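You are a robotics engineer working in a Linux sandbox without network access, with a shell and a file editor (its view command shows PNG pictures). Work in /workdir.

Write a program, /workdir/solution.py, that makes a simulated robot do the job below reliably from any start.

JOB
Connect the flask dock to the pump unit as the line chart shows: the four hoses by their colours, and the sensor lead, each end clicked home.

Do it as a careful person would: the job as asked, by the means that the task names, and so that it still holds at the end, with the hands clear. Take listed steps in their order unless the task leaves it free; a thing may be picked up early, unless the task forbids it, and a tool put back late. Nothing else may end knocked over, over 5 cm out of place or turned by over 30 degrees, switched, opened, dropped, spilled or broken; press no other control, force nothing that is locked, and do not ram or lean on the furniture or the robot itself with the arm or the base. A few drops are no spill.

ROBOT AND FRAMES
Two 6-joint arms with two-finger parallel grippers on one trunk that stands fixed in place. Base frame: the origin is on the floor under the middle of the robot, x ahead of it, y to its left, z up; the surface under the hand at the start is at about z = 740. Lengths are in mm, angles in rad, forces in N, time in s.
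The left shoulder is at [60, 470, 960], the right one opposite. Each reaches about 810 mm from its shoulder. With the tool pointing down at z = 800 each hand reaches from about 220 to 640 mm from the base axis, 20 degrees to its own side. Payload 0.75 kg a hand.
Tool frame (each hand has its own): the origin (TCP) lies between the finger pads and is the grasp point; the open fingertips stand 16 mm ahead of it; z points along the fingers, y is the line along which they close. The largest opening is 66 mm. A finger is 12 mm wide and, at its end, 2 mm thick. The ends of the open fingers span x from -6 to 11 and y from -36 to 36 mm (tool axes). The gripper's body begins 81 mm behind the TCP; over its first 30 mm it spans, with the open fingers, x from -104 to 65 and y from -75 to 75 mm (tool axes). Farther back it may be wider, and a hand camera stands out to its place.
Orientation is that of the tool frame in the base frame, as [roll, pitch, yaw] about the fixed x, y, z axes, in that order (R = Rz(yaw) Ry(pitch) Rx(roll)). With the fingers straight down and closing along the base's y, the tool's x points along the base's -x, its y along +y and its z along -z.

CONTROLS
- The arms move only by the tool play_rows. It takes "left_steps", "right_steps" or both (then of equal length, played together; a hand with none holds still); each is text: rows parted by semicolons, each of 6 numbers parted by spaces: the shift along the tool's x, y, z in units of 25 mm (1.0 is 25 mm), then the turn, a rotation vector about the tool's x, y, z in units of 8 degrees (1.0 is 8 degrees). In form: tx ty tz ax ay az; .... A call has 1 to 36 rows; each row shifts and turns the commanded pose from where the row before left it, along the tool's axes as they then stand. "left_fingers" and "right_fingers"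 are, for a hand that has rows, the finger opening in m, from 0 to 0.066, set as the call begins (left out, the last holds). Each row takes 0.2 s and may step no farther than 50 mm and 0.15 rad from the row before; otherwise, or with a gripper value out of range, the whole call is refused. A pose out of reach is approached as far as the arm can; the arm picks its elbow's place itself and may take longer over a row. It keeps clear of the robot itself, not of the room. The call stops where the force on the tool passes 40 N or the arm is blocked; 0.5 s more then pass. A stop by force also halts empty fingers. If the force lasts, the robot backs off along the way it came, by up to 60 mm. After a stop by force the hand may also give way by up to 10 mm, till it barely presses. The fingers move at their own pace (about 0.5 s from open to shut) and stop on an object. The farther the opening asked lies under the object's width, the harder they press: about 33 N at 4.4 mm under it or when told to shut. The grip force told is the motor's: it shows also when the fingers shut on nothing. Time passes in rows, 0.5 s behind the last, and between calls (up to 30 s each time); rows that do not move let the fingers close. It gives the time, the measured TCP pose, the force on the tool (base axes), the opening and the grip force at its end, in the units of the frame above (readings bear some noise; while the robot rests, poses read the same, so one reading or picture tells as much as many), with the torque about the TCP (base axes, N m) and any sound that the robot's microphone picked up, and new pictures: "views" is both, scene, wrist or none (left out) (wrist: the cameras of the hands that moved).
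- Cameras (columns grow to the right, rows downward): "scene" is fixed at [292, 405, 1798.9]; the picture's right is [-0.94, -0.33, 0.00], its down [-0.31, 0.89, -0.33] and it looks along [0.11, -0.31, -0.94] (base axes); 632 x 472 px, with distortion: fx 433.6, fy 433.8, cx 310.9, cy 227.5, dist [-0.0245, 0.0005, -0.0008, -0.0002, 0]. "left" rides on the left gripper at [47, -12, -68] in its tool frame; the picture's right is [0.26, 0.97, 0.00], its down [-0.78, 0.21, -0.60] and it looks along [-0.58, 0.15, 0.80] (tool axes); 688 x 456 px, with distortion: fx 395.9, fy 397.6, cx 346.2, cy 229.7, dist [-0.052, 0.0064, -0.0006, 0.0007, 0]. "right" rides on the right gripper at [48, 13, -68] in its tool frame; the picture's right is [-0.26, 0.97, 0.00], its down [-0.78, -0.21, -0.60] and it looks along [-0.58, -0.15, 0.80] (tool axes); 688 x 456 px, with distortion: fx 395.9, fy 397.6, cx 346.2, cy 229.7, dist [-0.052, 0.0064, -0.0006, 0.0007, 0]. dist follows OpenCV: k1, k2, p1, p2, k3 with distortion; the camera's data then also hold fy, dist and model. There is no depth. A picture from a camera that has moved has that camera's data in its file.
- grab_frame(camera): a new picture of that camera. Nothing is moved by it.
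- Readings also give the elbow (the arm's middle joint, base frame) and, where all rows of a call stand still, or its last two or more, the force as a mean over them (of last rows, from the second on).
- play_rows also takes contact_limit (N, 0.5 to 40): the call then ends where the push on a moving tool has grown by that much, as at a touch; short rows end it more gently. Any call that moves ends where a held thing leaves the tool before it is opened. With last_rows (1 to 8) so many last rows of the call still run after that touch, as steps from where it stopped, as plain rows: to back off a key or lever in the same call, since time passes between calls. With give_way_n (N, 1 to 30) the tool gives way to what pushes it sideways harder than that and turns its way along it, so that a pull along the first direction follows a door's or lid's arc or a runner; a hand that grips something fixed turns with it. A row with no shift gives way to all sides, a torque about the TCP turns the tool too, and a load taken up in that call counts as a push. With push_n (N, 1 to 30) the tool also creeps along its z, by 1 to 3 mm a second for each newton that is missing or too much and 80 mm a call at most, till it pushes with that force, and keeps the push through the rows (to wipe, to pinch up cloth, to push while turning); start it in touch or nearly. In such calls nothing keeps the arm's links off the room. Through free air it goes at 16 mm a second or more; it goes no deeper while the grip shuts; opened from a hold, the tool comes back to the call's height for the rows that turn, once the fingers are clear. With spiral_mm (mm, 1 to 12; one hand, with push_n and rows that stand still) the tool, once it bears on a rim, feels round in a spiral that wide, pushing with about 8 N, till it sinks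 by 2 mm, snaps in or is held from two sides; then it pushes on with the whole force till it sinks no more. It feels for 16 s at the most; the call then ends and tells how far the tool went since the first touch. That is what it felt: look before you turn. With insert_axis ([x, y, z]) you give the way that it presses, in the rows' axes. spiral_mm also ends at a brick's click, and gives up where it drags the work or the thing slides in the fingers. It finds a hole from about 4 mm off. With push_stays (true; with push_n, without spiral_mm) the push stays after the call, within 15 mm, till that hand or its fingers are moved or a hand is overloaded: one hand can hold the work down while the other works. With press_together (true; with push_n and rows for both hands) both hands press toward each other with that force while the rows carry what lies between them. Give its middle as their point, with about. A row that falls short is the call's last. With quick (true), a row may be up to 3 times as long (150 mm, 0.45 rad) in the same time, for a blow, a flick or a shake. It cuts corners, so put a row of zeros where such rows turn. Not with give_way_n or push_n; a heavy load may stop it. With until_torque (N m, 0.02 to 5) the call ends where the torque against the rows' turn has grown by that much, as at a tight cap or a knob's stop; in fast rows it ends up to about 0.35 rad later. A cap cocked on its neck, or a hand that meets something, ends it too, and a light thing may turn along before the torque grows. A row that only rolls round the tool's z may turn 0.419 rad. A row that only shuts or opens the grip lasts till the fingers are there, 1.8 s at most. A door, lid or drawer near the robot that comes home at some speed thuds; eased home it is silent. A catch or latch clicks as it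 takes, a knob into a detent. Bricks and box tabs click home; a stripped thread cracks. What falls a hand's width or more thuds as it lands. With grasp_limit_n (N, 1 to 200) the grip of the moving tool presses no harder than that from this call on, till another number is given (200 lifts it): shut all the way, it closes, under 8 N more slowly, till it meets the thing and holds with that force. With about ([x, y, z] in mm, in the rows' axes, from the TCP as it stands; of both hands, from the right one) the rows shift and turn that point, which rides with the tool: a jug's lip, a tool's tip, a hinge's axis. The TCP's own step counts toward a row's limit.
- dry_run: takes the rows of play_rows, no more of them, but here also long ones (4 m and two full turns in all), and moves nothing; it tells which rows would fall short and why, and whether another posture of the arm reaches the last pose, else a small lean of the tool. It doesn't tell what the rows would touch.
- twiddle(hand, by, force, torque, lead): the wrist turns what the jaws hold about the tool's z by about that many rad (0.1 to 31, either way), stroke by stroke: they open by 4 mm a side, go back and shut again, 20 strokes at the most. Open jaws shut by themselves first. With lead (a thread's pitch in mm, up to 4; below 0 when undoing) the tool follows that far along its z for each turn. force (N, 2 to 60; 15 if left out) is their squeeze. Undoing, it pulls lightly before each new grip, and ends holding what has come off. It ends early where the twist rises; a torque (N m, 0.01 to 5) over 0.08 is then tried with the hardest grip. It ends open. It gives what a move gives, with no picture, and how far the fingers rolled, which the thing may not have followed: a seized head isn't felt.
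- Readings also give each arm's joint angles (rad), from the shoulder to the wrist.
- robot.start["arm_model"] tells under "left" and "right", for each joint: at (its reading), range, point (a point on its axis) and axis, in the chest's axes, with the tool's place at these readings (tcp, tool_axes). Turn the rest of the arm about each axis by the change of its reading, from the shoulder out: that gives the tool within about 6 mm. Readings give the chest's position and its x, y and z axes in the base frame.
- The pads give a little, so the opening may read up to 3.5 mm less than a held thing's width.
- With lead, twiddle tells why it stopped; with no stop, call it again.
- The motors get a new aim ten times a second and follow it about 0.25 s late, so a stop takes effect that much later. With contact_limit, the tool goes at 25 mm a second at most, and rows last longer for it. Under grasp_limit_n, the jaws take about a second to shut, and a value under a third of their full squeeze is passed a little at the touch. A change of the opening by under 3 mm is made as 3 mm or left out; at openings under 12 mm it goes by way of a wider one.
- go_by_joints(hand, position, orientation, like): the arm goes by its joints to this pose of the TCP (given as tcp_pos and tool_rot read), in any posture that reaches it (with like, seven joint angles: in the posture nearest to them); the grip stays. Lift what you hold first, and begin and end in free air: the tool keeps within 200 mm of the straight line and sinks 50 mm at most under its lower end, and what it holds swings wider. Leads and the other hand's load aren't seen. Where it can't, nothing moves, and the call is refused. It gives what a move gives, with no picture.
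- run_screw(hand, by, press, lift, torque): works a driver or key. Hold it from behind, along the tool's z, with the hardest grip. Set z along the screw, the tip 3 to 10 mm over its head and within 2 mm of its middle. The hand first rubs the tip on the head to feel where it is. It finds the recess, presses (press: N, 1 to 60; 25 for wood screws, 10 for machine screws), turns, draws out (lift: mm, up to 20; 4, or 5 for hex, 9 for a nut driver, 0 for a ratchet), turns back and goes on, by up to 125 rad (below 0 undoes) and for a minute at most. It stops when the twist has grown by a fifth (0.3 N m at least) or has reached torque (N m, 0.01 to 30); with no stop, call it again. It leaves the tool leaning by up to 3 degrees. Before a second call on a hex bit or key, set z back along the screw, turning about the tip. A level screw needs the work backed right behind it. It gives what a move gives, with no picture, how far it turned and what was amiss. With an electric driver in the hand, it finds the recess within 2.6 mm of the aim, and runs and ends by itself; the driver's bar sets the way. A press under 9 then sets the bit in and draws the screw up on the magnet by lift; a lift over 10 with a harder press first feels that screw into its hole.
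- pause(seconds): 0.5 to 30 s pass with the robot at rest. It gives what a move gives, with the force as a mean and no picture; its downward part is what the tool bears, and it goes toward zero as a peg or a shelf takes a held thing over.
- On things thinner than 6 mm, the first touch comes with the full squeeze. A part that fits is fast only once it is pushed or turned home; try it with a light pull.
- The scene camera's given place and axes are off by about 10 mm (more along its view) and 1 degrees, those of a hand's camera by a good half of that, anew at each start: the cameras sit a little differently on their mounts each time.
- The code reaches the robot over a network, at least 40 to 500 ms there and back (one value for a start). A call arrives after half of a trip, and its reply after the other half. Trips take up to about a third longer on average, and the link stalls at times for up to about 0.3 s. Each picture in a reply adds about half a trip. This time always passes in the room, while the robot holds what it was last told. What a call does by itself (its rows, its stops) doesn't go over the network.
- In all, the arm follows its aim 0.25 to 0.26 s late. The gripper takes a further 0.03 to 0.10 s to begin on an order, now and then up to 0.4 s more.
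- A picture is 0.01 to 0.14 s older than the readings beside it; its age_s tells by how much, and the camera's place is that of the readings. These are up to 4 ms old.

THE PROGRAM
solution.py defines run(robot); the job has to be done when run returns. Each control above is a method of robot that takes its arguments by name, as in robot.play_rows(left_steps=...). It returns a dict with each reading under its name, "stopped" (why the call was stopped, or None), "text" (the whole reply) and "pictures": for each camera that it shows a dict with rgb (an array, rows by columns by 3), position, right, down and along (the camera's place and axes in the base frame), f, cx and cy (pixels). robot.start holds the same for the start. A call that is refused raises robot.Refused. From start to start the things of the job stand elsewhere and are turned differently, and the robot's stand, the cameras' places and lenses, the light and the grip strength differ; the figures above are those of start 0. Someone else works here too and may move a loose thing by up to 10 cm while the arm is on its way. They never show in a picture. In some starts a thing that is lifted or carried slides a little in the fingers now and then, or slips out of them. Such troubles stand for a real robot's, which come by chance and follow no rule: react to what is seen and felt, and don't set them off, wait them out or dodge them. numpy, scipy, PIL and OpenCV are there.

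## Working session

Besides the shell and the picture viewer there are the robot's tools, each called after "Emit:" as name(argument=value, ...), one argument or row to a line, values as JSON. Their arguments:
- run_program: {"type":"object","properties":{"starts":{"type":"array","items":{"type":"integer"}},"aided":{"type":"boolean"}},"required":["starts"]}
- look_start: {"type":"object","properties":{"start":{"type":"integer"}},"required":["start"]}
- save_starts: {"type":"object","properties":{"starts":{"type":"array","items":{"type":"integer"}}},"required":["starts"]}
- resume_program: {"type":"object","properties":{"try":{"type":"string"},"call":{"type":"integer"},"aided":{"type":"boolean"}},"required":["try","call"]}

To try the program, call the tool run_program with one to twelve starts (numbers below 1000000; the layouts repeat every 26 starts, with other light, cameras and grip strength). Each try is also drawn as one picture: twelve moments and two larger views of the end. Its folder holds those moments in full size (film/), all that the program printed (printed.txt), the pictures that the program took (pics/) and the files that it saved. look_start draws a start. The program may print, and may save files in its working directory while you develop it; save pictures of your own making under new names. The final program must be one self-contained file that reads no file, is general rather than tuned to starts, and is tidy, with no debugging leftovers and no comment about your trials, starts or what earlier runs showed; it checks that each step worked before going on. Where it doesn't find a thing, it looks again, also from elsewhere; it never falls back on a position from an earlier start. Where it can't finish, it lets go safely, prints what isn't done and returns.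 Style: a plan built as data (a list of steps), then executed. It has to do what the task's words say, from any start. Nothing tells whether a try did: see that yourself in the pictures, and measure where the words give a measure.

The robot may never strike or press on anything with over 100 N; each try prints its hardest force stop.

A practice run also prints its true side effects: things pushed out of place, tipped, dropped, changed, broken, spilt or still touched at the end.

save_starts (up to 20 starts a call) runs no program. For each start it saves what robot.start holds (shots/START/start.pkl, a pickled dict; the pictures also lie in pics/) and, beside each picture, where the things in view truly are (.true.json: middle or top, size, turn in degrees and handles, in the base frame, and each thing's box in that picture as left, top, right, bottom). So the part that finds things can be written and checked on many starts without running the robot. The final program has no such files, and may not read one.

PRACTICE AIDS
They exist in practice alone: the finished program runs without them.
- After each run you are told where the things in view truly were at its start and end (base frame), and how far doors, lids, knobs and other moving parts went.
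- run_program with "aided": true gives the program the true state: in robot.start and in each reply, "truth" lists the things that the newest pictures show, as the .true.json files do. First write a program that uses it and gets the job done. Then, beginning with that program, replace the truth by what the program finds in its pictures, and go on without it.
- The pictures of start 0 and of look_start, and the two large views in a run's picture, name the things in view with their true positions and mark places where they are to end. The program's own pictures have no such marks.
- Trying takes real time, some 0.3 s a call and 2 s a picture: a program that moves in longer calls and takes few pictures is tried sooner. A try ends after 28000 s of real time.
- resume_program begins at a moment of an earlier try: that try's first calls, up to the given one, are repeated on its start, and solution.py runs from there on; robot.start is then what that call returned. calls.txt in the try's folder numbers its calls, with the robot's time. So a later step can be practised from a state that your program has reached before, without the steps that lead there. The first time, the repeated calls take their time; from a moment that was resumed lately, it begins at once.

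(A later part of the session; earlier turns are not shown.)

```bash
cd /workdir && ls && wc -l src/*.py && cat build.sh && cat src/a.py
```

```text
__pycache__
build.sh
dev
mkresume.py
pics
runs
sc
shots
si
so
solution.py
src
src_old1
src_old2
src_old3
src_old4
src_old5
st
start0
stats.py
sv
view
  130 src/a.py
  340 src/b.py
  228 src/c.py
  157 src/d.py
  547 src/e.py
 1402 total
#!/bin/sh
# usage: build.sh [final | extra dev files]
cd /workdir
if [ "$1" = final ]; then cat src/[a-z].py | grep -v '# DEV$' > solution.py; else cat src/[a-z].py "$@" dev/wrap.py > solution.py; fi
python3 -m py_compile solution.py && wc -l solution.py
"""Connect the flask dock to the pump unit: four hoses and the sensor lead.

PLAN lists which end goes into which socket. The hands' cameras find the units and the loose
ends. For each step a hand takes the end, lines it up by sight and pushes till it clicks; an end
that it can't take in a fit grip is first laid somewhere better. At last every socket is inspected.

Lengths are in mm. Poses are 4 x 4 matrices, in the base frame unless said otherwise.
An "end" is a hose coupling or the sensor plug. Its frame lies in the middle of its
sleeve, with x toward its tip. A socket's frame lies in its mouth, with x into the unit.
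"""
from collections import Counter, namedtuple
from contextlib import contextmanager, suppress
from copy import copy
from itertools import islice, product

import cv2
import numpy as np
from scipy.ndimage import map_coordinates, maximum_filter
from scipy.optimize import least_squares
from scipy.spatial.transform import Rotation

# --------------------------------------------------------------------------- the job

# What the line chart shows. The hoses' ends go in whichever order suits how they lie, and then the lead.
Step = namedtuple("Step", "colour unit socket")
PLAN = [
    Step("green", "dock", "HIGHLAND"),
    Step("yellow", "dock", "VALLEY"),
    Step("red", "dock", "HOUSE"),
    Step("blue", "dock", "FILTER"),
    Step("red", "pump", "TAP 1"),
    Step("green", "pump", "TAP 2"),
    Step("blue", "pump", "TAP 3"),
    Step("yellow", "pump", "TAP 4"),
    Step("black", "pump", "SENSOR"),
]
LEAD = PLAN[-1]
HOSE_COLOURS = "red", "green", "blue", "yellow"

# A unit's frame is that of its leftmost socket; sockets and side walls are given by their y.
Unit = namedtuple("Unit", "sockets left right")
UNITS = {
    "dock": Unit({"FILTER": 0, "HOUSE": -54, "VALLEY": -108, "HIGHLAND": -162}, 41, -236),
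    "pump": Unit({"TAP 1": 0, "TAP 2": -54, "TAP 3": -108, "TAP 4": -162, "SENSOR": -218.7}, 41, -251),
}
TABLE_Z, TABLE_COLOUR = 740, (205, 190, 160)
TABLE_SIDES = 340, -505                 # its left side from the dock, its right one from the pump
TABLE_FRONT = -312                      # its near edge from the units' faces
OUTLET = -212                           # where the lead leaves the dock
SOCKET_Z = 785
FACE_TOP, FACE_FOOT = 48, -45           # the edges of a unit's face, from its sockets
RING_X, RING_RADII = -2.5, (12.4, 6.5)  # the brass ring that stands out round a socket

# The radii of an end's sleeve, pin and conical tail, and the x of its sleeve's front, its tip and its tail's end.
Shape = namedtuple("Shape", "radius pin tail front tip back")
COUPLING = Shape(8.5, 4.0, (4.95, 4.0), 14, 30, -24)
PLUG = Shape(7.0, 2.5, (4.0, 2.8), 13.8, 23.8, -24)


def shape_of(colour):
    return PLUG if colour == "black" else COUPLING


class Trouble(Exception):
    """A step went wrong in a way that a fresh look and another attempt may mend."""


# -------------------------------------------------------------------------- geometry

inverse = np.linalg.inv
norm = np.linalg.norm


def pose(at=(0, 0, 0), turn=(0, 0, 0)):
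    """The pose with this origin and this rotation vector."""
    result = np.eye(4)
    result[:3, :3] = cv2.Rodrigues(np.array(turn, float))[0]
    result[:3, 3] = at
    return result


def shift(x=0.0, y=0.0, z=0.0):
    return pose((x, y, z))


def spin(x=0.0, y=0.0, z=0.0):
    """A turn in degrees."""
    return pose(turn=np.radians([x, y, z]))


def place(frame, points):
    """Where points that are given in this frame lie outside it."""
    return np.asarray(points) @ frame[:3, :3].T + frame[:3, 3]


def between(first, second):
    """Shift and rotation vector from one pose to another, along the first one's axes."""
    step = inverse(first) @ second
    return np.r_[step[:3, 3], Rotation.from_matrix(step[:3, :3]).as_rotvec()]


def apart(first, second):
    return norm(first[:3, 3] - second[:3, 3])


def heading(frame): return np.degrees(np.arctan2(frame[1, 0], frame[0, 0]))  # DEV
def leaning(lean, roll=0.0):
    """Tool axes with the fingers down and, by lean, ahead; all of it rolled about x."""
    return spin(x=roll) @ spin(y=180 - lean)


def circle(x, radius, count=32):
    """A circle round the x axis."""
    angles = np.linspace(0, 2 * np.pi, count, endpoint=False)
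    return np.c_[np.full(count, x), radius * np.cos(angles), radius * np.sin(angles)]


def span(half, step):
    """Values from -half to half, through zero."""
    return np.arange(-(half // step), half // step + 1) * step


def grid(*axes):
    """All points with these coordinates."""
    return np.stack(np.meshgrid(*axes, indexing="ij"), -1).reshape(-1, len(axes)).astype(float)


def box(xs, ys, zs):
    """The corners of a box with these limits."""
    return grid(xs, ys, zs)
```

```bash
cd /workdir && cat src/e.py
```

```text
# --------------------------------------------------------------------------- the work

class Job:
    """Carries out the plan, and keeps track of what is done and of what lies where."""

    TABLE = grid(np.arange(160, 680, 4), np.arange(-700, 900, 4), [TABLE_Z + 3]).reshape(130, 400, 3)
    OVERVIEW = [shift(300, y, 1040) @ leaning(-20) for y in (70, 230, 390, 550, -70, -230, -390)]
    STATIONS = OVERVIEW + [shift(280, y, 980) @ spin(z=-y / 12) @ leaning(-15) for y in (30, 300, 620, -30, -300, -520)]
    CARRY_Z = 812
    CRAMPED = 50                                                        # an end lies this near a unit's face
    ATTEMPTS = 20
    SEARCHES = 1.2, 1.8, 1.2, 2.4, 1.2                                  # radii in which to feel for the hole
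    PUSHES = (12, 0), (18, 1), (23, 2), (27, 3), (30, 1)                # force, and wiggle in degrees

    def __init__(self, robot):
        self.robot = robot
        self.hands = [Hand(robot, "left"), Hand(robot, "right")]
        self.busy = None                                    # the hand that is not parked
        self.units = {}
        self.ends = {step.colour: [] for step in PLAN}      # where loose ends were last seen
        self.fresh = []                                     # those seen since anything was last moved
        self.clutter = np.full(self.TABLE.shape[:2], 0.3, np.float32)
        self.attempts = Counter()
        self.setbacks = Counter()                           # attempts since any step was last done
        self.fumbles = Counter()                            # failures in a row to take a step's end
        self.begun = set()                                  # steps whose end has been at its socket
        self.done = []

    def use(self, hand):
        """Make way for this hand."""
        if self.busy not in (None, hand):
            self.busy.park()
        self.busy = hand
        return hand

    def socket(self, step):
        return self.units[step.unit] @ shift(y=UNITS[step.unit].sockets[step.socket])

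    def home(self, step):
        return self.socket(step) @ shift(x=-shape_of(step.colour).front)

    def loose_count(self, colour):
        return sum(step.colour == colour and step not in self.done for step in PLAN)

    # ---- what is in the way

    def obstacles(self):
        """The fixed things, as pairs of a frame and a box in it."""
        boxes = []
        for name, frame in self.units.items():
            width = UNITS[name].right, UNITS[name].left
            boxes += [(frame, box((0, 130), width, (-45, FACE_TOP))),
                      (frame, box((28, 85), width, (0, FACE_TOP + 19)))]
        return boxes + [(self.socket(step), box((-42, 0), (-9, 9), (-9, 9))) for step in self.done]

    def room(self, tool, opening):
        """The least distance that the gripper would have to spare at this pose."""
        points, needs = gripper(opening)
        points = place(tool, points)
        spare = np.min([distances(points, *obstacle) for obstacle in self.obstacles()], axis=0) - needs
        return min(spare.min(), (points[:, 2] - TABLE_Z - 2 * needs)[needs > 3].min())

    def insertion_roll(self, hand, step, grip, near=0):
        """The least roll with which this hand can push the end home in this grip, or None."""
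        if is_firm(grip):
            for roll in sorted(span(36, 6), key=lambda roll: abs(roll - near)):
                tool = tool_for(self.home(step), grip, roll)
                if hand.at_ease(tool) and self.room(tool, loose(shape_of(step.colour))) > -0.5:
                    return roll
        return None

    def grasps(self, step, end):
        """The ways to take this end, each with its cost, the best first."""
        shape, options = shape_of(step.colour), []
        for hand, flip, lean, roll in product(self.hands, (0, 180), (32, LEAN, 12, 0, -12, -24), span(42, 7)):
            grip = grip_for(shape, lean, roll, flip)
            tool = tool_for(end, grip, roll)
            if not hand.at_ease(tool):
                continue
            room = min(self.room(each, loose(shape)) for each in (tool, hover_for(end, grip, roll)))
            if room > -5:
                second = None if lean < 20 else self.insertion_roll(hand, step, grip)
                body = max(0, 172 - place(tool, gripper(0)[0])[:, 0].min())
                cost = abs(roll) + abs(lean - LEAN) + flip / 12 + 20 * max(0, 2 - room) + 2 * body
                options.append((cost + (80 if second is None else abs(second)), Grasp(hand, grip, roll)))
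        return sorted(options, key=lambda option: option[0])

    # ---- finding the ends

    def in_the_open(self, view):
        """1 where the picture shows neither a finger nor a fixed thing."""
        return view.unhidden([place(frame @ shift(x=5), corners) for frame, corners in self.obstacles()])

    def on_table(self, frame):
        dock, pump = [place(inverse(unit), frame[:3, 3]) for unit in self.units.values()]
        return dock[1] < TABLE_SIDES[0] and pump[1] > TABLE_SIDES[1] and dock[0] + pump[0] > 2 * TABLE_FRONT

    def note(self, view):
        """Bring the loose ends and the clutter on the table up to date."""
        mask, pixels = self.in_the_open(view), view.project(self.TABLE)
        shades = np.max([view.shade(colour) for colour in self.ends], axis=0)
        self.clutter = np.where(sample(mask, pixels) > 0.99, sample(shades, pixels), self.clutter)
        for colour, known in self.ends.items():
            count = self.loose_count(colour)
            found = list(filter(self.on_table, find_ends(view, colour, mask))) if count else []
            unseen = [end for end in known
                      if sample(mask, view.project(place(end, box((-35, 20), (-15, 15), (0,))))).min() < 1
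                      and all(apart(end, other) > 40 for other in found)]
            self.ends[colour] = (found + unseen)[:count]
            self.fresh += found
            say('   ends', colour, *[(np.round(e[:3, 3]).astype(int).tolist(), round(heading(e))) for e in found]) if found else 0  # DEV

    def survey(self, station):
        view = self.use(self.hands[int(station[1, 3] < 0)]).look_from(station)
        self.note(view)
        return view

    def end_for(self, step):
        """Of a hose's loose ends, the left one goes to the dock and the right one to the pump."""
        choose = max if step.unit == "dock" else min
        return choose(self.ends[step.colour], key=lambda end: end[1, 3], default=None)

    def is_missing(self, step):
        return len(self.ends[step.colour]) < self.loose_count(step.colour)

    def find(self, step):
        """Look from one place after another till the step's end is seen as it lies now."""
        last = self.end_for(step)
        y = (self.socket(step) if last is None else last)[1, 3]
        for station in sorted(self.STATIONS, key=lambda each: (-each[2, 3], each[1, 3] * y < 0, abs(each[1, 3] - y))):
            if not self.is_missing(step) and any(self.end_for(step) is end for end in self.fresh):
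                return
            self.survey(station)

    # ---- taking an end and laying it down

    def choose_grasp(self, step, end, way=(0, 0, 0)):
        """The best grasp with which a hand can take the end and move it this way, or None."""
        grasps = [grasp for _, grasp in self.grasps(step, end)
                  if grasp.hand.at_ease(pose(way) @ tool_for(end, grasp.grip, grasp.roll))]
        for hand, grip, roll in grasps[:20]:
            tool = tool_for(end, grip, roll)
            if hand.can_go(shift(z=50) @ hover_for(end, grip, roll), tool, pose(way) @ tool):
                return Grasp(hand, grip, roll)
        return None

    def pick(self, step, end, grasp, wary=False):
        """Take hold of the end; if wary, so as not to pinch the lead along with it.
        Returns the end's pose as it lay, and the grasp that came of it."""
        hand, grip, roll = grasp
        shape = shape_of(step.colour)
        merges = shape is PLUG and end[2, 3] < SOCKET_Z - 20    # a lying plug is no darker than a unit behind it
        hover = hover_for(end, grip, roll)
        self.use(hand).go(shift(z=50) @ hover, hover, opening=loose(shape))
        for search, height, within in ((20, 22, 6), (5, 11, 1.6)):
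            view = hand.look()
            mask = self.in_the_open(view) if merges else view.unhidden()
            offsets = grid(span(search, 1.5), span(search, 1.5), span(4, 2))
            end, support = fit_end(view, step.colour, end, [5, 5, 4, 0.01, 3, 6], mask, offsets)
            say('   hover', end[:3, 3], '%.0f' % heading(end), 'pitch %.0f' % np.degrees(end[2, 0]), 'support %.2f' % support, _truth(end))  # DEV
            if support < (0.22 if merges else 0.35):
                raise Trouble("the end does not lie where it was seen")
            if lies_reversed(view, step.colour, end, self.in_the_open(view)):
                say('   REVERSED')  # DEV
                end, grip, roll = end @ spin(z=180), grip @ spin(z=180), -roll
            hand.settle(tool_for(end, grip, roll, height), within)

        if wary and lead_lies_beside(view, end):
            say('   HIGH')  # DEV
            grip = grip @ shift(z=-7)
        reach_down(end, Grasp(hand, grip, roll))
        if between(end, hand.tool @ grip)[2] > 4:
            # A finger rests on something beside the sleeve: hug the sleeve to slip in between.
            say('   BLOCKED', between(end, hand.tool @ grip)[:3])  # DEV
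            hand.set_fingers(2 * shape.radius + 1.5)
            hand.press(tool_for(end, grip, roll))
        hand.set_fingers(0)
        if not holds(hand, shape):
            raise Trouble(f"the fingers shut to {hand.opening} mm, which is not the sleeve")
        self.ends[step.colour] = [other for other in self.ends[step.colour] if apart(end, other) > 30]
        return end, Grasp(hand, grip, roll)

    def route(self, grasp, goal):
        """The tool's poses that take the held end clear of the units' faces, and then to the goal."""
        hand, grip, roll = grasp
        clear = min(frame[0, 3] for frame in self.units.values()) - 70
        raised, above = [shift(min(0, clear - end[0, 3]), 0, self.CARRY_Z - end[2, 3])
                         for end in (hand.tool @ grip, goal)]
        return raised @ hand.tool, above @ tool_for(goal, grip, roll), tool_for(goal, grip, roll)

    def spots(self, step, end):
        """Places on the table for a held end, those first that are bare and near."""
        socket, clutter = self.socket(step), cv2.GaussianBlur(self.clutter, (0, 0), 2)
        probes = grid(span(24, 8), span(12, 6), [0])
        turns = span(60, 15) - 45 if step == LEAD else span(120, 15)    # the lead is too short to double back
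        spots = []
        for gap, y, turn in grid(np.arange(105, 220, 12), end[1, 3] + span(240, 15), turns):
            spot = shift(socket[0, 3] - gap, y, TABLE_Z + shape_of(step.colour).radius) @ spin(z=turn)
            cells = (place(spot, probes) - self.TABLE[0, 0])[:, 1::-1] / 4
            way, aside = between(end, spot), socket[1, 3] - y
            spots.append((600 * sample(clutter, cells).mean() + 0.5 * norm(way[:3]) + 35 * norm(way[3:])
                          + 0.1 * abs(turn) + (1.5 * abs(aside - 35) if step == LEAD else 0.1 * abs(aside)), spot))
        return [spot for _, spot in sorted(spots, key=lambda spot: spot[0])]

    def layings(self, step, held):
        """Spots from which the held end can be taken in a firm grip, each with the grasp that lays it there."""
        hand, grip, roll = held
        shape = shape_of(step.colour)
        firm = grip_for(shape, LEAN)
        takers = [each for each in self.hands if self.insertion_roll(each, step, firm) is not None] or self.hands
        for spot, roll in product(self.spots(step, hand.tool @ grip), sorted({0, roll}, key=abs)):
            tool = tool_for(spot, grip, roll)
            regrasps = [tool_for(spot @ spin(z=spring), firm, 0) for spring in span(25, 25)]
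            if (hand.at_ease(tool) and any(all(map(each.at_ease, regrasps)) for each in takers)
                    and self.room(tool, loose(shape)) > 0):
                yield spot, Grasp(hand, grip, roll)

    def lay(self, step, held):
        for spot, grasp in islice(self.layings(step, held), 40):
            hand, grip, roll = grasp
            route = self.route(grasp, shift(z=12) @ spot)
            if hand.can_go(*route):
                break
        else:
            raise Trouble("there is no room to lay the end down")
        say('   lay at', spot[:3, 3], '%.0f' % heading(spot), 'roll', roll)  # DEV
        hand.go(*route, gently=step == LEAD)
        hand.press(tool_for(shift(z=3) @ spot, grip, roll))
        hand.set_fingers(loose(shape_of(step.colour)))
        hand.go(tool_for(spot, grip, roll, 70))
        self.ends[step.colour].insert(0, spot)
        self.fumbles[step] = 0

    def stretches(self, step, view):
        return list(filter(self.on_table, find_stretches(view, step.colour, self.in_the_open(view))))

    def choose_pinch(self, step):
        """Where to pinch the step's hose, near its end; the grasp for that, and the way to take it."""
        others = [self.socket(other) for other in PLAN if other.colour == step.colour and other != step]
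        anchor = others[0] if others else self.units["dock"] @ shift(y=OUTLET)
        stretches = sum((self.stretches(step, self.survey(station)) for station in self.OVERVIEW), [])
        while stretches:
            stretch = max(stretches, key=lambda each: apart(anchor, each))
            # The way leads no farther from the hose's other end than the pinch is, so it never comes taut.
            way = (place(anchor, [-min(160, apart(anchor, stretch) - 30), 0, 0]) - stretch[:3, 3]) * [1, 1, 0]
            way /= max(1, norm(way) / (150 if self.end_for(step) is None else 80))
            grasp = self.choose_grasp(step, stretch, way)
            if grasp is not None:
                return stretch, grasp, way
            stretches = [each for each in stretches if apart(stretch, each) > 20]
        raise Trouble("neither the end nor its hose can be taken")

    def tug(self, step):
        """Draw out an end that is hidden or hemmed in, by its hose."""
        self.fumbles[step] = 0
        stretch, grasp, way = self.choose_pinch(step)
        hand, grip, roll = grasp
        hover, opening = hover_for(stretch, grip, roll), loose(shape_of(step.colour))
        self.use(hand).go(shift(z=50) @ hover, hover, opening=45)
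        seen = min(self.stretches(step, hand.look()), key=lambda each: apart(stretch, each), default=stretch)
        say('   tug', hand.name, stretch[:3, 3], '%.0f' % heading(stretch), 'roll', roll, 'seen', between(stretch, seen)[:3])  # DEV
        stretch = stretch @ shift(y=np.clip(between(stretch, seen)[1], -20, 20))
        hand.set_fingers(opening)
        hand.settle(tool_for(stretch, grip, roll, 25), 3)
        reach_down(stretch, grasp)
        hand.set_fingers(0)
        arc = [pose(part * way + [0, 0, height]) @ hand.tool for part, height in ((0.1, 30), (0.9, 50), (1, 10))]
        hand.go(*arc, gently=True)
        hand.set_fingers(opening)
        hand.go(shift(z=80) @ hand.tool)

    # ---- plugging in

    def measure_socket(self, view, step, guess, leeway, search, end=None):
        """The socket's pose in a picture, in which an end may stand before it; None if it is not made out."""
        unit = UNITS[step.unit]
        outline = face_outline(unit) - [0, unit.sockets[step.socket], 0, 0, 0, 0]
        solids = [] if end is None else end_solids(end, shape_of(step.colour))
        for other in self.done:
            solids += end_solids(guess @ inverse(self.socket(step)) @ self.home(other), shape_of(other.colour))[::2]
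        field, mask = view.field("brass"), view.unhidden(solids) * view.clear_of_others("yellow")
        start = best_offset(view, field, mask, guess, outline, grid(*[span(half, 1.5) for half in search]))
        socket, hits = fit(view, field, mask, outline, start, leeway, guess)
        say('   socket', socket[:3, 3], np.degrees(between(self.socket(step), socket)[3:]), 'hits %d/%d' % (hits.sum(), len(hits)))  # DEV
        return socket if hits.sum() > 20 and hits.mean() > 0.4 else None

    def sight(self, step, hand, grip, roll, height=12):
        """The socket's pose as the empty hand sees it from where it plugs the end in, and that picture."""
        station = tool_for(self.socket(step) @ shift(x=-62, z=height), grip, roll)
        above = shift(x=-40, z=72 - height) @ station
        self.use(hand).go(above, station, opening=66)
        view = hand.look()
        hand.go(above)
        socket = self.measure_socket(view, step, self.socket(step), [15, 15, 15, 2, 2, 2], (15, 15, 15))
        if socket is None:
            raise Trouble("the socket is not to be made out")
        return socket, view

    def align(self, step, hand, grip, roll, sighted):
        """Bring the tip right before the socket's mouth; return the grip, the roll and the socket's pose."""
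        shape, socket = shape_of(step.colour), sighted
        for _ in range(5):
            view = hand.look()
            grip = measure_grip(view, step.colour, grip)
            roll = self.insertion_roll(hand, step, grip, roll)
            if roll is None:
                raise Trouble("the end has slid in the fingers")
            seen = self.measure_socket(view, step, sighted, [0.02, 1, 1, 0.01, 0.01, 0.01], (0, 3, 3), hand.tool @ grip)
            socket = socket if seen is None else seen
            miss = between(socket, hand.tool @ grip @ shift(x=shape.tip))
            say('   miss', miss[:3], np.degrees(miss[4:]), _truth(hand.tool @ grip, step, -miss[0]))  # DEV
            if miss[0] > -6 and norm(miss[1:3]) < 1.2 and norm(miss[4:]) < np.radians(1.5):
                break
            hand.settle(tool_for(socket @ shift(x=-shape.tip - 4), grip, roll), 1.2)
        return grip, roll, socket

    def insert(self, step, hand, grip, roll, socket):
        """Feel for the hole, push harder and harder till the end clicks, and let go; draw it back if it misses.
        Returns whether the end is left in the socket."""
        shape = shape_of(step.colour)

        def tool_with_tip(at, pitch=0, yaw=0):
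            return tool_for(socket @ pose(at) @ spin(y=pitch, z=yaw) @ shift(x=-shape.tip), grip, roll)

        def tip():
            return place(inverse(socket) @ hand.tool @ grip, [shape.tip, 0, 0])

        def search(radius):
            depth = max(tip()[0], 0) + 2
            points = [*circle(depth, radius, 8), (depth, 0, 0)]
            hand.press(*map(tool_with_tip, points), load=hand.yielding(socket, 4))
            tell('searched')  # DEV

        def push(force, wiggle):
            turns = [*circle(0, wiggle, 4)[:, 1:], (0, 0)]
            with suppress(Trouble):
                hand.press(*[tool_with_tip(tip() + [4, 0, 0], *turn) for turn in turns],
                           load=hand.yielding(socket, force), ease=(0, 0))
            tell('pushed %d' % force)  # DEV
        def tell(what):  # DEV
            m = between(socket, hand.tool @ grip @ shift(x=shape.tip))  # DEV
            say('   ', what, m[:3], np.degrees(m[3:]), _truth(hand.tool @ grip, step, 0))  # DEV

        self.begun.add(step)
        self.fumbles[step] = 0
        if tip()[0] < 0:
            hand.press(tool_with_tip((0, 0, 0)), tool_with_tip((6, 0, 0)))
            tell('entered')  # DEV
        searches, pushes = list(self.SEARCHES), list(self.PUSHES)
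        while pushes and (searches or tip()[0] >= 3) and "snap" not in hand.heard and not hand.stopped:
            if tip()[0] < 3:
                search(searches.pop(0))
            if tip()[0] >= 3 or norm(tip()[1:]) < 2:
                push(*pushes.pop(0))
        if "snap" in hand.heard:
            self.done.append(step)
            push(16, 0)
        elif tip()[0] < 6:
            hand.press(tool_with_tip((-20, 0, 0)))
            return False
        hand.press(tool_with_tip(tip() - [1.5, 0, 0]))
        tell('relaxed')  # DEV
        hand.set_fingers(loose(shape))
        hand.go(tool_for(socket @ shift(x=-shape.front - 3), grip, roll, 25),
                tool_for(socket @ shift(x=-70), grip, roll, 90))
        return True

    def plug_in(self, step, hand, grip, roll, sighted):
        """Carry the held end to the sighted socket and click it home."""
        before = sighted @ shift(x=-shape_of(step.colour).tip - 20)
        hand.go(*self.route(Grasp(hand, grip, roll), before), gently=step == LEAD)
        for _ in range(2):
            grip, roll, socket = self.align(step, hand, grip, roll, sighted)
            if self.insert(step, hand, grip, roll, socket):
                return
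        raise Trouble("the end did not find the hole")

    # ---- the steps of the plan

    def inspect(self, step):
        """Look at a socket. Return a grasp for an end in it, the socket's pose, and the end's or None."""
        shape = shape_of(step.colour)
        grip = grip_for(shape, LEAN)
        grasps = [Grasp(hand, grip, self.insertion_roll(hand, step, grip)) for hand in self.hands]
        grasps = [grasp for grasp in grasps if grasp.roll is not None]
        if not grasps:
            raise Trouble("neither hand can get at the socket")
        grasp = min(grasps, key=lambda grasp: abs(grasp.roll) + 5 * (grasp.hand is not self.busy))
        socket, view = self.sight(step, *grasp, height=35)
        offsets = grid(np.arange(-16, 1), [0], [0])
        end, support = fit_end(view, step.colour, socket @ shift(x=-shape.front), [6, 0.2, 0.2, 0.01, 4, 4],
                               view.unhidden(), offsets)
        say('   inspected', *step, between(socket @ shift(x=-shape.front), end)[:3], 'support %.2f' % support, _truth(end))  # DEV
        return grasp, socket, end if support > 0.55 else None

    def check(self, step):
        """Strike a step off the done ones unless its end is seen to sit home."""
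        _, socket, end = self.inspect(step)
        if end is None or not sits_home(socket, end, shape_of(step.colour)):
            self.done.remove(step)
            raise Trouble("the end does not sit home")

    def push_further(self, step):
        """If the end sticks in its socket, take it there and push it home. Returns whether it stuck there."""
        grasp, socket, end = self.inspect(step)
        if end is None:
            return False
        hand, grip, roll = grasp
        with self.holding(step, self.pick(step, end, grasp)[1]):
            stays = self.insert(step, hand, measure_grip(hand.look(), step.colour, grip, 4), roll, socket)
        if stays and step not in self.done and sits_home(socket, end, shape_of(step.colour)):
            self.done.append(step)      # it goes no further, so it had clicked already
        return True

    def attempt(self, step):
        """Plug the step's end in, or else lay it where that can be done."""
        if step in self.begun:
            if self.push_further(step):
                return
            self.find(step)
        end = self.end_for(step)
        grasp = None if end is None or self.fumbles[step] > 1 else self.choose_grasp(step, end)
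        if grasp is None:
            self.tug(step)
            return
        hand = grasp.hand
        say('   grasp', hand.name, 'roll', grasp.roll, _grip(grasp.grip))  # DEV
        roll = None if self.is_early(step) else self.insertion_roll(hand, step, grasp.grip)
        socket = None if roll is None else self.sight(step, hand, grasp.grip, roll)[0]
        wary = step != LEAD and self.attempts[step] < 2 and not self.fumbles[step]
        self.fumbles[step] += 1
        end, grasp = self.pick(step, end, grasp, wary)
        with self.holding(step, grasp):
            hand.go(tool_for(end, grasp.grip, grasp.roll, 30))
            grip = measure_grip(hand.look(), step.colour, grasp.grip, 4)
            roll = self.insertion_roll(hand, step, grip)
            say('   insertion roll', roll)  # DEV
            if socket is not None and roll is not None:
                self.plug_in(step, hand, grip, roll, socket)

    @contextmanager
    def holding(self, step, grasp):
        """Whatever comes of it, an end that is not plugged in is laid down again."""
        try:
            yield
        finally:
            if step not in self.done and holds(grasp.hand, shape_of(step.colour)):
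                self.lay(step, grasp)

    def guarded(self, action, step):
        """Do something for a step; if it goes wrong, say so and get the hand clear."""
        try:
            action(step)
        except Trouble as trouble:
            print(f"{step.colour} to {step.socket}: {trouble}")
            say('TROUBLE', trouble)  # DEV
            self.busy.withdraw()

    def covers(self, step):
        """How many loose ends of other steps would come to lie under this step's hose."""
        ends = [self.end_for(other) for other in self.pending() if other != step]
        places = [place(inverse(self.socket(step)), end[:3, 3]) for end in ends if end is not None]
        return sum(x > -170 and abs(y) < (45 if x < -60 else 85) for x, y, _ in places)

    def gap(self, step):
        """How far the step's loose end lies before a unit's face, as long as it is cramped there."""
        end, gaps = self.end_for(step), [self.CRAMPED]
        for name, frame in self.units.items():
            x, y, _ = place(inverse(frame), end[:3, 3])
            if UNITS[name].right - 40 < y < UNITS[name].left + 40:
                gaps.append(-x)
        return min(gaps)

    def plug_strays(self):
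        """Whether the loose plug lies where hoses would arch over it, or near the table's edge."""
        x, y, _ = place(inverse(self.socket(LEAD)), self.end_for(LEAD)[:3, 3])
        return y > 35 or x < TABLE_FRONT + 60

    def is_early(self, step):
        """Whether the step's end is only to be laid aside for now."""
        if step == LEAD:
            return len(self.pending()) > 1 and self.plug_strays() and self.attempts[step] < 5
        return self.gap(step) < self.CRAMPED and self.covers(step)

    def urgency(self, step):
        """A step that keeps failing waits, and so does the lead. Lost, stray and cramped ends go first, and no hose
        is laid over a loose end. Else what is begun is finished, or that end is taken which pushes its hose least."""
        end, rank = self.end_for(step), self.setbacks[step] // 4
        if end is None:
            return rank, -np.inf
        if step == LEAD:
            return (rank, -np.inf) if self.plug_strays() else (np.inf,)
        inward = between(self.socket(step), end)[1] * (1 if step.unit == "dock" else -1)
        second = self.loose_count(step.colour) == 1
        return rank, self.gap(step), self.covers(step), not self.attempts[step], not second, inward

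    def next_step(self):
        """The most urgent step, after a fresh look at its end and at the plug, and a search for missing ends."""
        self.fresh, sought = [], set(self.begun)
        while True:
            step = min(self.pending(), key=self.urgency)
            due = [other for other in self.pending() if other not in sought
                   and (other == step or other == LEAD and step.unit == LEAD.unit or self.is_missing(other))]
            if not due:
                return step
            self.find(due[0])
            sought.add(due[0])

    def pending(self):
        return [step for step in PLAN if step not in self.done and self.attempts[step] < self.ATTEMPTS]

    def prepare(self):
        for hand in self.hands:
            hand.reset_aim()
        self.hands[1].park()
        self.units = find_units(self.hands)
        for station in self.OVERVIEW:
            self.survey(station)

    def run(self):
        """Work through the plan, inspect the outcome, and mend what does not sit home."""
        self.prepare()
        while self.pending():
            while self.pending():
                step = self.next_step()
                say('STEP', *step)  # DEV
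                self.guarded(self.attempt, step)
                self.attempts[step] += 1
                self.setbacks[step] += 1
                if step in self.done:
                    self.setbacks.clear()
            for step in sorted(self.done, key=lambda step: self.socket(step)[1, 3]):
                self.guarded(self.check, step)


def run(robot):
    job = Job(robot)
    try:
        job.run()
    except Trouble as trouble:
        print(trouble)
    for hand in job.hands:
        hand.park()
    for step in PLAN:
        if step not in job.done:
            print(f"not done: the {step.colour} end to {step.socket} on the {step.unit}")
```

```bash
cd /workdir && cat src/c.py src/d.py
```

```text
# ------------------------------------------------------------------------------ arms

def camera_pose(picture):
    axes = np.transpose([picture["right"], picture["down"], picture["along"]])
    return pose(picture["position"], Rotation.from_matrix(axes).as_rotvec())


class Hand:
    """One arm: moves it to poses in spite of its soft joints, and takes its pictures.

    joints (as read) and aim (as commanded) are the robot's own angles. The true ones are
    larger by offsets, and tool and all goals are true poses."""

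    JOINTS = [0, 1, 3, 4, 5, 6]
    # By how many rad friction holds each joint back; then further friction and sag for each mm of reach.
    FRICTION = np.array([2.6, 10, 6.7, 1.8, 3.8, 1.5]) / 1e3
    DRAG, DROOP = np.array([[0, 18, 0, 0, 0, 0], [0, -50, -10, 0, 0, 0]]) / 1e6
    STIFFNESS = np.array([155, 250, 370, 82, 184, 50]) * 1e3    # N mm for each rad beyond that
    OFFSET_SPREAD = np.array([20, 15, 15, 40, 40, 40]) / 1e3    # rad that a joint's reading may be off
    EASE = [0.6, 0.35, 0.2, 0.1, 0.04, 0]                       # the shares of a last row that are left
    LINK, STRETCH = 303, 575                                    # upper arm or forearm; shoulder to wrist at most

    def __init__(self, robot, name):
        self.robot, self.name = robot, name
        self.side = 1 if name == "left" else -1
        model = robot.start["arm_model"][name]
        chest = np.array(robot.start["chest position"])
        self.zero = np.array(model["at"])[self.JOINTS]
        self.low, self.high = np.array(model["range"])[self.JOINTS].T
        self.pivots = np.array(model["point"])[self.JOINTS] + chest
        self.axes = np.array(model["axis"])[self.JOINTS]
        self.axes /= norm(self.axes, axis=1, keepdims=True)
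        self.zero_tool = pose(model["tcp"] + chest,
                              Rotation.from_matrix(np.transpose(model["tool_axes"])).as_rotvec())
        self.wrist = place(inverse(self.zero_tool), self.pivots[4])
        self.offsets, self.sag, self.load, self.gains = np.zeros(6), np.zeros(6), 0, 1
        self.read(robot.start)
        self.aim = self.joints
        picture = robot.start["pictures"][name]
        self.mount = self.told_mount = inverse(self.tool) @ camera_pose(picture)
        self.gains = View(self, picture).white_balance()

    def forward(self, joints):
        """The tool's pose at these joint angles, and its Jacobian."""
        frame, axes, pivots = np.eye(4), [], []
        for axis, pivot, angle in zip(self.axes, self.pivots, joints - self.zero):
            axes.append(frame[:3, :3] @ axis)
            pivots.append(place(frame, pivot))
            link = pose(turn=axis * angle)
            link[:3, 3] = pivot - link[:3, :3] @ pivot
            frame = frame @ link
        tool = frame @ self.zero_tool
        return tool, np.vstack([np.cross(axes, tool[:3, 3] - pivots).T, np.transpose(axes)])

    def solve(self, tool, joints):
        """The joint angles, near the given ones, that put the tool at this pose."""
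        for _ in range(25):
            reached, jacobian = self.forward(joints)
            error = (between(reached, tool).reshape(2, 3) @ reached[:3, :3].T).ravel()
            if np.abs(error).max() < 1e-4 and (self.low < joints).all() and (joints < self.high).all():
                return joints
            joints = joints + np.clip(np.linalg.lstsq(jacobian, error, rcond=None)[0], -0.2, 0.2)
        raise Trouble(f"a pose is beyond the {self.name} arm's reach")

    def tool_at(self, joints):
        return self.forward(joints + self.offsets)[0]

    @property
    def tool(self):
        return self.tool_at(self.joints)

    def at_ease(self, tool):
        """Whether the arm reaches this pose with elbow and wrist bent and the hand not turned round."""
        line = place(tool, self.wrist) - self.pivots[1]
        if norm(line) > self.STRETCH:
            return False
        slope = np.arcsin(line[2] / norm(line)) - np.arccos(norm(line) / (2 * self.LINK))
        forearm = pose(turn=(0, 0, np.arctan2(line[1], line[0]))) @ pose(turn=(0, -slope, 0))
        seen = tool[:3, :3].T @ forearm[:3, :3]
        return seen[2, 2] < -0.15 and seen[0, 0] < 0.9 * norm(seen[:2, 0])

    def refine(self, told):
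        """Adjust the joint angles to the tool's pose as the robot tells it."""
        reached, jacobian = self.forward(self.joints)
        error = (between(reached, told).reshape(2, 3) @ reached[:3, :3].T).ravel()
        weighted = jacobian.T * np.repeat([1, 4e4], 3)
        self.joints = self.joints + np.linalg.solve(weighted @ jacobian + np.eye(6), weighted @ error)

    def read(self, reply):
        own = {key[len(self.name) + 1:]: value for key, value in reply.items() if key.startswith(self.name)}
        self.joints = np.array(own["joint angles"])[self.JOINTS]
        self.refine(pose(own["tcp_pos"], Rotation.from_euler("xyz", own["tool_rot"]).as_rotvec()))
        self.opening = own["opening"]
        self.force = np.array(own["ft_force"])
        self.stopped = reply.get("stopped")
        self.heard = str(reply.get("heard", ""))

    def rows(self, aims):
        """The rows that lead from the present aim through these joint angles."""
        poses = [self.forward(aim)[0] for aim in [self.aim, *aims]]
        steps = [between(a, b) / np.repeat([25, np.radians(8)], 3) for a, b in zip(poses, poses[1:])]
        return {self.name + "_steps": "; ".join(" ".join(f"{value:.4f}" for value in step) for step in steps)}

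    def play(self, aims, opening=None, gently=False):
        fingers = {} if opening is None else {self.name + "_fingers": opening / 1000}
        limit = {"contact_limit": 25} if gently else {}
        try:
            self.read(self.robot.play_rows(**self.rows(aims), **fingers, **limit))
        except self.robot.Refused as refusal:
            raise Trouble(f"a move was refused: {refusal}") from refusal
        self.aim, self.load = (self.joints + self.lead(self.joints), 0) if self.stopped else (aims[-1], self.load)

    def set_fingers(self, opening):
        for _ in range(2):
            self.play([self.aim] * 3, opening)
            if not self.stopped:
                return

    def path(self, goals):
        """The joint angles along straight lines through these poses, in shorter steps down among the work."""
        tool, path = self.tool, [self.joints]
        for goal in goals:
            way, pace = between(tool, goal), 30 if min(tool[2, 3], goal[2, 3]) > 840 else 16
            count = int(np.ceil(max(norm(way[:3]) / pace, norm(way[3:]) / 0.09, 0.1)))
            for part in np.arange(1, count + 1) / count:
                ahead = tool @ pose(way[:3] * part, way[3:] * part)
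                path.append(self.solve(ahead, path[-1] + self.offsets) - self.offsets)
            tool = goal

    def can_go(self, *goals):
        try:
            path = self.path(goals)
            reply = self.robot.dry_run(**self.rows(path[::-1][::len(path) // 30 + 1][::-1]))
        except (Trouble, self.robot.Refused):
            return False
        return not any("fall short" in key for key in reply)

    def yielding(self, frame, force):
        """How far the joints yield when the hand pushes at this frame, along its x."""
        tool, jacobian = self.forward(self.joints + self.offsets)
        push = force * frame[:3, 0]
        return jacobian.T @ np.r_[push, np.cross(frame[:3, 3] - tool[:3, 3], push)] / self.STIFFNESS

    def lead(self, joints, sense=0):
        """How far the aim has to be ahead of these joint angles to hold them, or to move them in this sense."""
        reach = norm((self.forward(joints)[0][:3, 3] - self.pivots[1])[:2])
        return sense * (self.FRICTION + self.DRAG * reach) + self.DROOP * reach + self.sag

    def stepped(self, aims):
        """These aims, with as many between as keep every row short enough."""
        steps = [self.aim]
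        for aim in aims:
            way = between(self.forward(steps[-1])[0], self.forward(aim)[0])
            count = int(max(norm(way[:3]) / 45, norm(way[3:]) / 0.13)) + 1
            steps += list(np.linspace(steps[-1], aim, count + 1)[1:])
        return steps[1:]

    def press(self, *goals, load=0, ease=EASE, **options):
        """Aim at these poses, each joint ahead by what its friction and the load take.
        Returns by how much each joint that was to move has missed its angle."""
        path = self.path(goals)
        path = np.vstack([path[:-1], path[-1] + np.outer(ease, path[-2] - path[-1])])
        lead, sense, mark, aims = self.aim - self.joints - self.load, np.zeros(6), path[0], []
        for joints in path[1:]:
            moves = np.abs(joints - mark) > 0.001
            sense, mark = np.where(moves, np.sign(joints - mark), sense), np.where(moves, joints, mark)
            lead = np.where(sense, self.lead(joints, sense), lead)
            aims += [start + lead + load for start in ([joints] if aims else path[:2])]
        aims, self.load = self.stepped(aims), load
        for first in range(0, len(aims), 36):
            self.play(aims[first:first + 36], **options)
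            if self.stopped:
                raise Trouble(f"the {self.name} hand {self.stopped}")
        return np.abs(sense) * (path[-1] - self.joints)

    def go(self, *goals, ease=(0, 0), **options):
        """Move through these poses in free air, and learn from the miss how far the joints sag."""
        misses = self.press(*goals, ease=ease, **options)
        if apart(self.tool, goals[-1]) > 20:
            raise Trouble(f"the {self.name} hand fell short")
        self.sag = self.sag + 0.5 * np.clip(misses, -0.02, 0.02)

    def settle(self, goal, within):
        """Get this close to a pose, unless the hand comes to rest on something."""
        for _ in range(4):
            self.go(goal, ease=self.EASE)
            if apart(self.tool, goal) < within or self.force[2] > 9:
                return

    def reset_aim(self):
        """Command the pose that the arm has, so that its aim is known exactly."""
        joints, tool = self.joints, self.forward(self.joints)[0]
        with suppress(self.robot.Refused):
            self.read(self.robot.go_by_joints(
                hand=self.name, position=tool[:3, 3].tolist(), like=np.insert(joints, 2, 0).tolist(),
                orientation=Rotation.from_matrix(tool[:3, :3]).as_euler("xyz").tolist()))
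            self.aim, self.sag, self.load = joints, np.zeros(6), 0

    def look(self):
        picture = self.robot.grab_frame(camera=self.name)["pictures"][self.name]
        self.refine(camera_pose(picture) @ inverse(self.told_mount))
        return View(self, picture)

    def travel(self, goal):
        """Take the open hand to a pose above the work, anew if it does not get there."""
        for _ in range(3):
            with suppress(Trouble):
                self.go(goal, opening=66)
                return
            self.reset_aim()

    def look_from(self, station):
        self.travel(station)
        return self.look()

    def park(self):
        self.travel(shift(300, self.side * 400, 1050) @ leaning(-20))

    def withdraw(self):
        """Let go, and rise clear of the work."""
        with suppress(Trouble):
            self.set_fingers(max(self.opening, 25))
        for way in (-25 * self.tool[:3, 2], (-15, 10 * self.side, 60)):
            with suppress(Trouble):
                self.go(pose(way) @ self.tool)
        self.reset_aim()

# ------------------------------------------------------------- the units and the room

def find_units(hands):
    """Find both units by their rings, and calibrate the cameras and the arms on the way."""
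    sightings, units = [], {}
    for hand, name in zip(hands, UNITS):
        for x, turn in ((320, 25), (280, 0), (370, 10), (300, -15)):
            views = [hand.look_from(shift(x, hand.side * y, 925) @ spin(z=-hand.side * turn) @ leaning(-2))
                     for y in (0, 125, 250, 375, 500)]
            if hand.mount is hand.told_mount and not calibrate(hand, views):
                continue
            rings = [find_rings(view) for view in views]
            rows = rows_of_rings(sum(rings, []))[::hand.side]
            if rows and len(rows[0]) == len(UNITS[name].sockets):
                units[name] = pose(np.mean(rows[0] - rings_of(name), axis=0))
                sightings += zip(views, rings)
                break
        else:
            raise Trouble(f"the {name} is not to be seen")
        middle = units[name] @ shift(y=-90)
        for turn, lean, roll in ((30, 10, 0), (0, 23, 20), (-45, 0, 0)):
            station = (middle @ spin(z=hand.side * turn) @ shift(x=-130, z=90)
                       @ leaning(lean, -hand.side * roll))
            if hand.at_ease(station):
                view = hand.look_from(station)
                sightings.append((view, find_rings(view)))
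        hand.park()
    return calibrate_arms(hands, units, sightings)


def rings_of(name):
    return grid([RING_X], list(UNITS[name].sockets.values()), [0])


def calibrate_arms(hands, guesses, sightings):
    """Find the joints' offsets and the units' poses that make all sightings of rings agree."""
    rays = [(view, place(inverse(view.camera), rings)) for view, rings in sightings if rings]

    def adopt(values):
        for hand, offsets in zip(hands, values[:12].reshape(2, 6)):
            hand.offsets = offsets * Hand.OFFSET_SPREAD
        return {name: guess @ shift(30 * x, 30 * y) @ spin(z=turn)
                for (name, guess), (x, y, turn) in zip(guesses.items(), values[12:].reshape(2, 3))}

    def misses(values):
        sockets = np.vstack([place(frame, rings_of(name)) for name, frame in adopt(values).items()])
        parts = [values]
        for view, rings in rays:
            seen = place(inverse(view.camera), sockets)
            gaps = seen[:, :2] - rings[:, None, :2] / rings[:, None, 2:] * seen[:, 2:]
            parts.append(gaps[np.arange(len(rings)), norm(gaps, axis=2).argmin(1)].ravel())
        return np.concatenate(parts)

    # The hands may disagree by more than half the rings' spacing, so begin from several sideways slips.
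    fits = []
    for slip in (0, -1, 1):
        values = np.zeros(18)
        values[[0, 6, 13, 16]] = slip * np.array([1.7, 1.7, -0.5, 0.5])
        for scale in (12, 3):
            result = least_squares(misses, values, loss="cauchy", f_scale=scale, ftol=1e-4)
            values = result.x
        fits.append(result)
    say('   arm fits', [round(each.cost) for each in fits])  # DEV
    return adopt(min(fits, key=lambda result: result.cost).x)


def edges(corners, count=6):
    """Points spread over a solid with two quadrangles for its ends."""
    first, second = np.reshape(corners, (2, 4, 3))
    parts = np.linspace(0, 1, count)[:, None, None]
    levels = first + parts * (second - first)
    return (levels + parts[..., None] * (np.roll(levels, 1, axis=1) - levels)).reshape(-1, 3)


def gripper(opening):
    """Points on the gripper, in the tool frame, and the room that each of them needs."""
    fingers = [edges(finger(opening, side)[level:level + 2]) for side in (1, -1) for level in (0, 1)]
    bodies = [grid(span(30, 15), span(80, 10), [-72, -105]),    # the fingers' rail
              grid([45, 65], span(35, 7), [-70, -100]),         # the cameras
              grid([-104, -120], span(21, 7), [-95, -140])]
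    points = np.vstack(fingers + bodies)
    return points, np.interp(points[:, 2], [-72, 19], [8, 0])


def distances(points, frame, corners):
    """How far the points lie outside a box; inside it, less than zero."""
    local = place(inverse(frame), points)
    beyond = np.maximum(corners[0] - local, local - corners[-1])
    return norm(np.maximum(beyond, 0), axis=1) + np.minimum(beyond.max(1), 0)


def end_solids(frame, shape):
    """Solids that hold an end and the start of its hose."""
    parts = ((-shape.front, shape.front, shape.radius + 0.5), (0, shape.tip, 4.5), (-45, 0, 6))
    return [place(frame, np.vstack([circle(back, radius), circle(front, radius)])) for back, front, radius in parts]


# -------------------------------------------------------------------------- grasping

# A grip is the held end's pose in the tool frame. A grasp comes at a lying end from
# above, rolled about the end's axis by roll degrees.
Grasp = namedtuple("Grasp", "hand grip roll")
LEAN = 24       # degrees by which the fingers lean toward the tip, so that the gripper clears the units


def grip_for(shape, lean, roll=0, flip=0):
    """The grip that comes of shutting the fingers with their tips on the table."""
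    tool = spin(z=flip) @ leaning(lean) @ shift(x=-1, z=-12)
    tips = np.vstack([finger(2 * shape.radius, side)[0] for side in (1, -1)])
    lowest = place(spin(x=roll) @ tool, tips)[:, 2].min()
    return inverse(tool) @ shift(z=(lowest + shape.radius) / np.cos(np.radians(roll)))


def is_firm(grip):
    """Whether the tip points away from the camera and the fingers reach past the sleeve's axis, about its middle."""
    x, _, z = place(inverse(grip), finger(0, 1)[0, 0])
    return grip[0, 0] < 0 and z < 0 and -1 < x < 12


def tool_for(end, grip, roll, height=0):
    """The tool's pose that has the end in this grip, or at a height over it."""
    return end @ spin(x=roll) @ shift(z=height) @ inverse(grip)


def hover_for(end, grip, roll):
    """The tool's pose from which its camera sees the end before taking it."""
    return tool_for(end, grip, roll) @ shift(x=6, z=-75)


def loose(shape):
    """The opening at which the fingers pass round a sleeve."""
    return 2 * shape.radius + 8


def holds(hand, shape):
    return -3.5 < hand.opening - 2 * shape.radius < 0.8


def reach_down(end, grasp):
    """Lower the open fingers round an end till their tips rest on something."""
    hand, grip, roll = grasp
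    free = np.clip(hand.force[2], 2, 6)
    for height in (1.5, -0.5, -2.5):
        hand.press(tool_for(end, grip, roll, height))
        if hand.force[2] > free + 3:
            return


def measure_grip(view, colour, grip, search=2):
    """The grip as the picture shows it."""
    offsets = grid(span(2 * search, 1), [0], span(search, 1))
    end, support = fit_end(view, colour, view.tool @ grip, [4, 0.3, 4, 0.01, 6, 1], view.unhidden(), offsets)
    say('   grip', _grip(inverse(view.tool) @ end), 'support %.2f' % support)  # DEV
    if support < 0.3:
        raise Trouble("the end is not to be made out in the fingers")
    return inverse(view.tool) @ end
```

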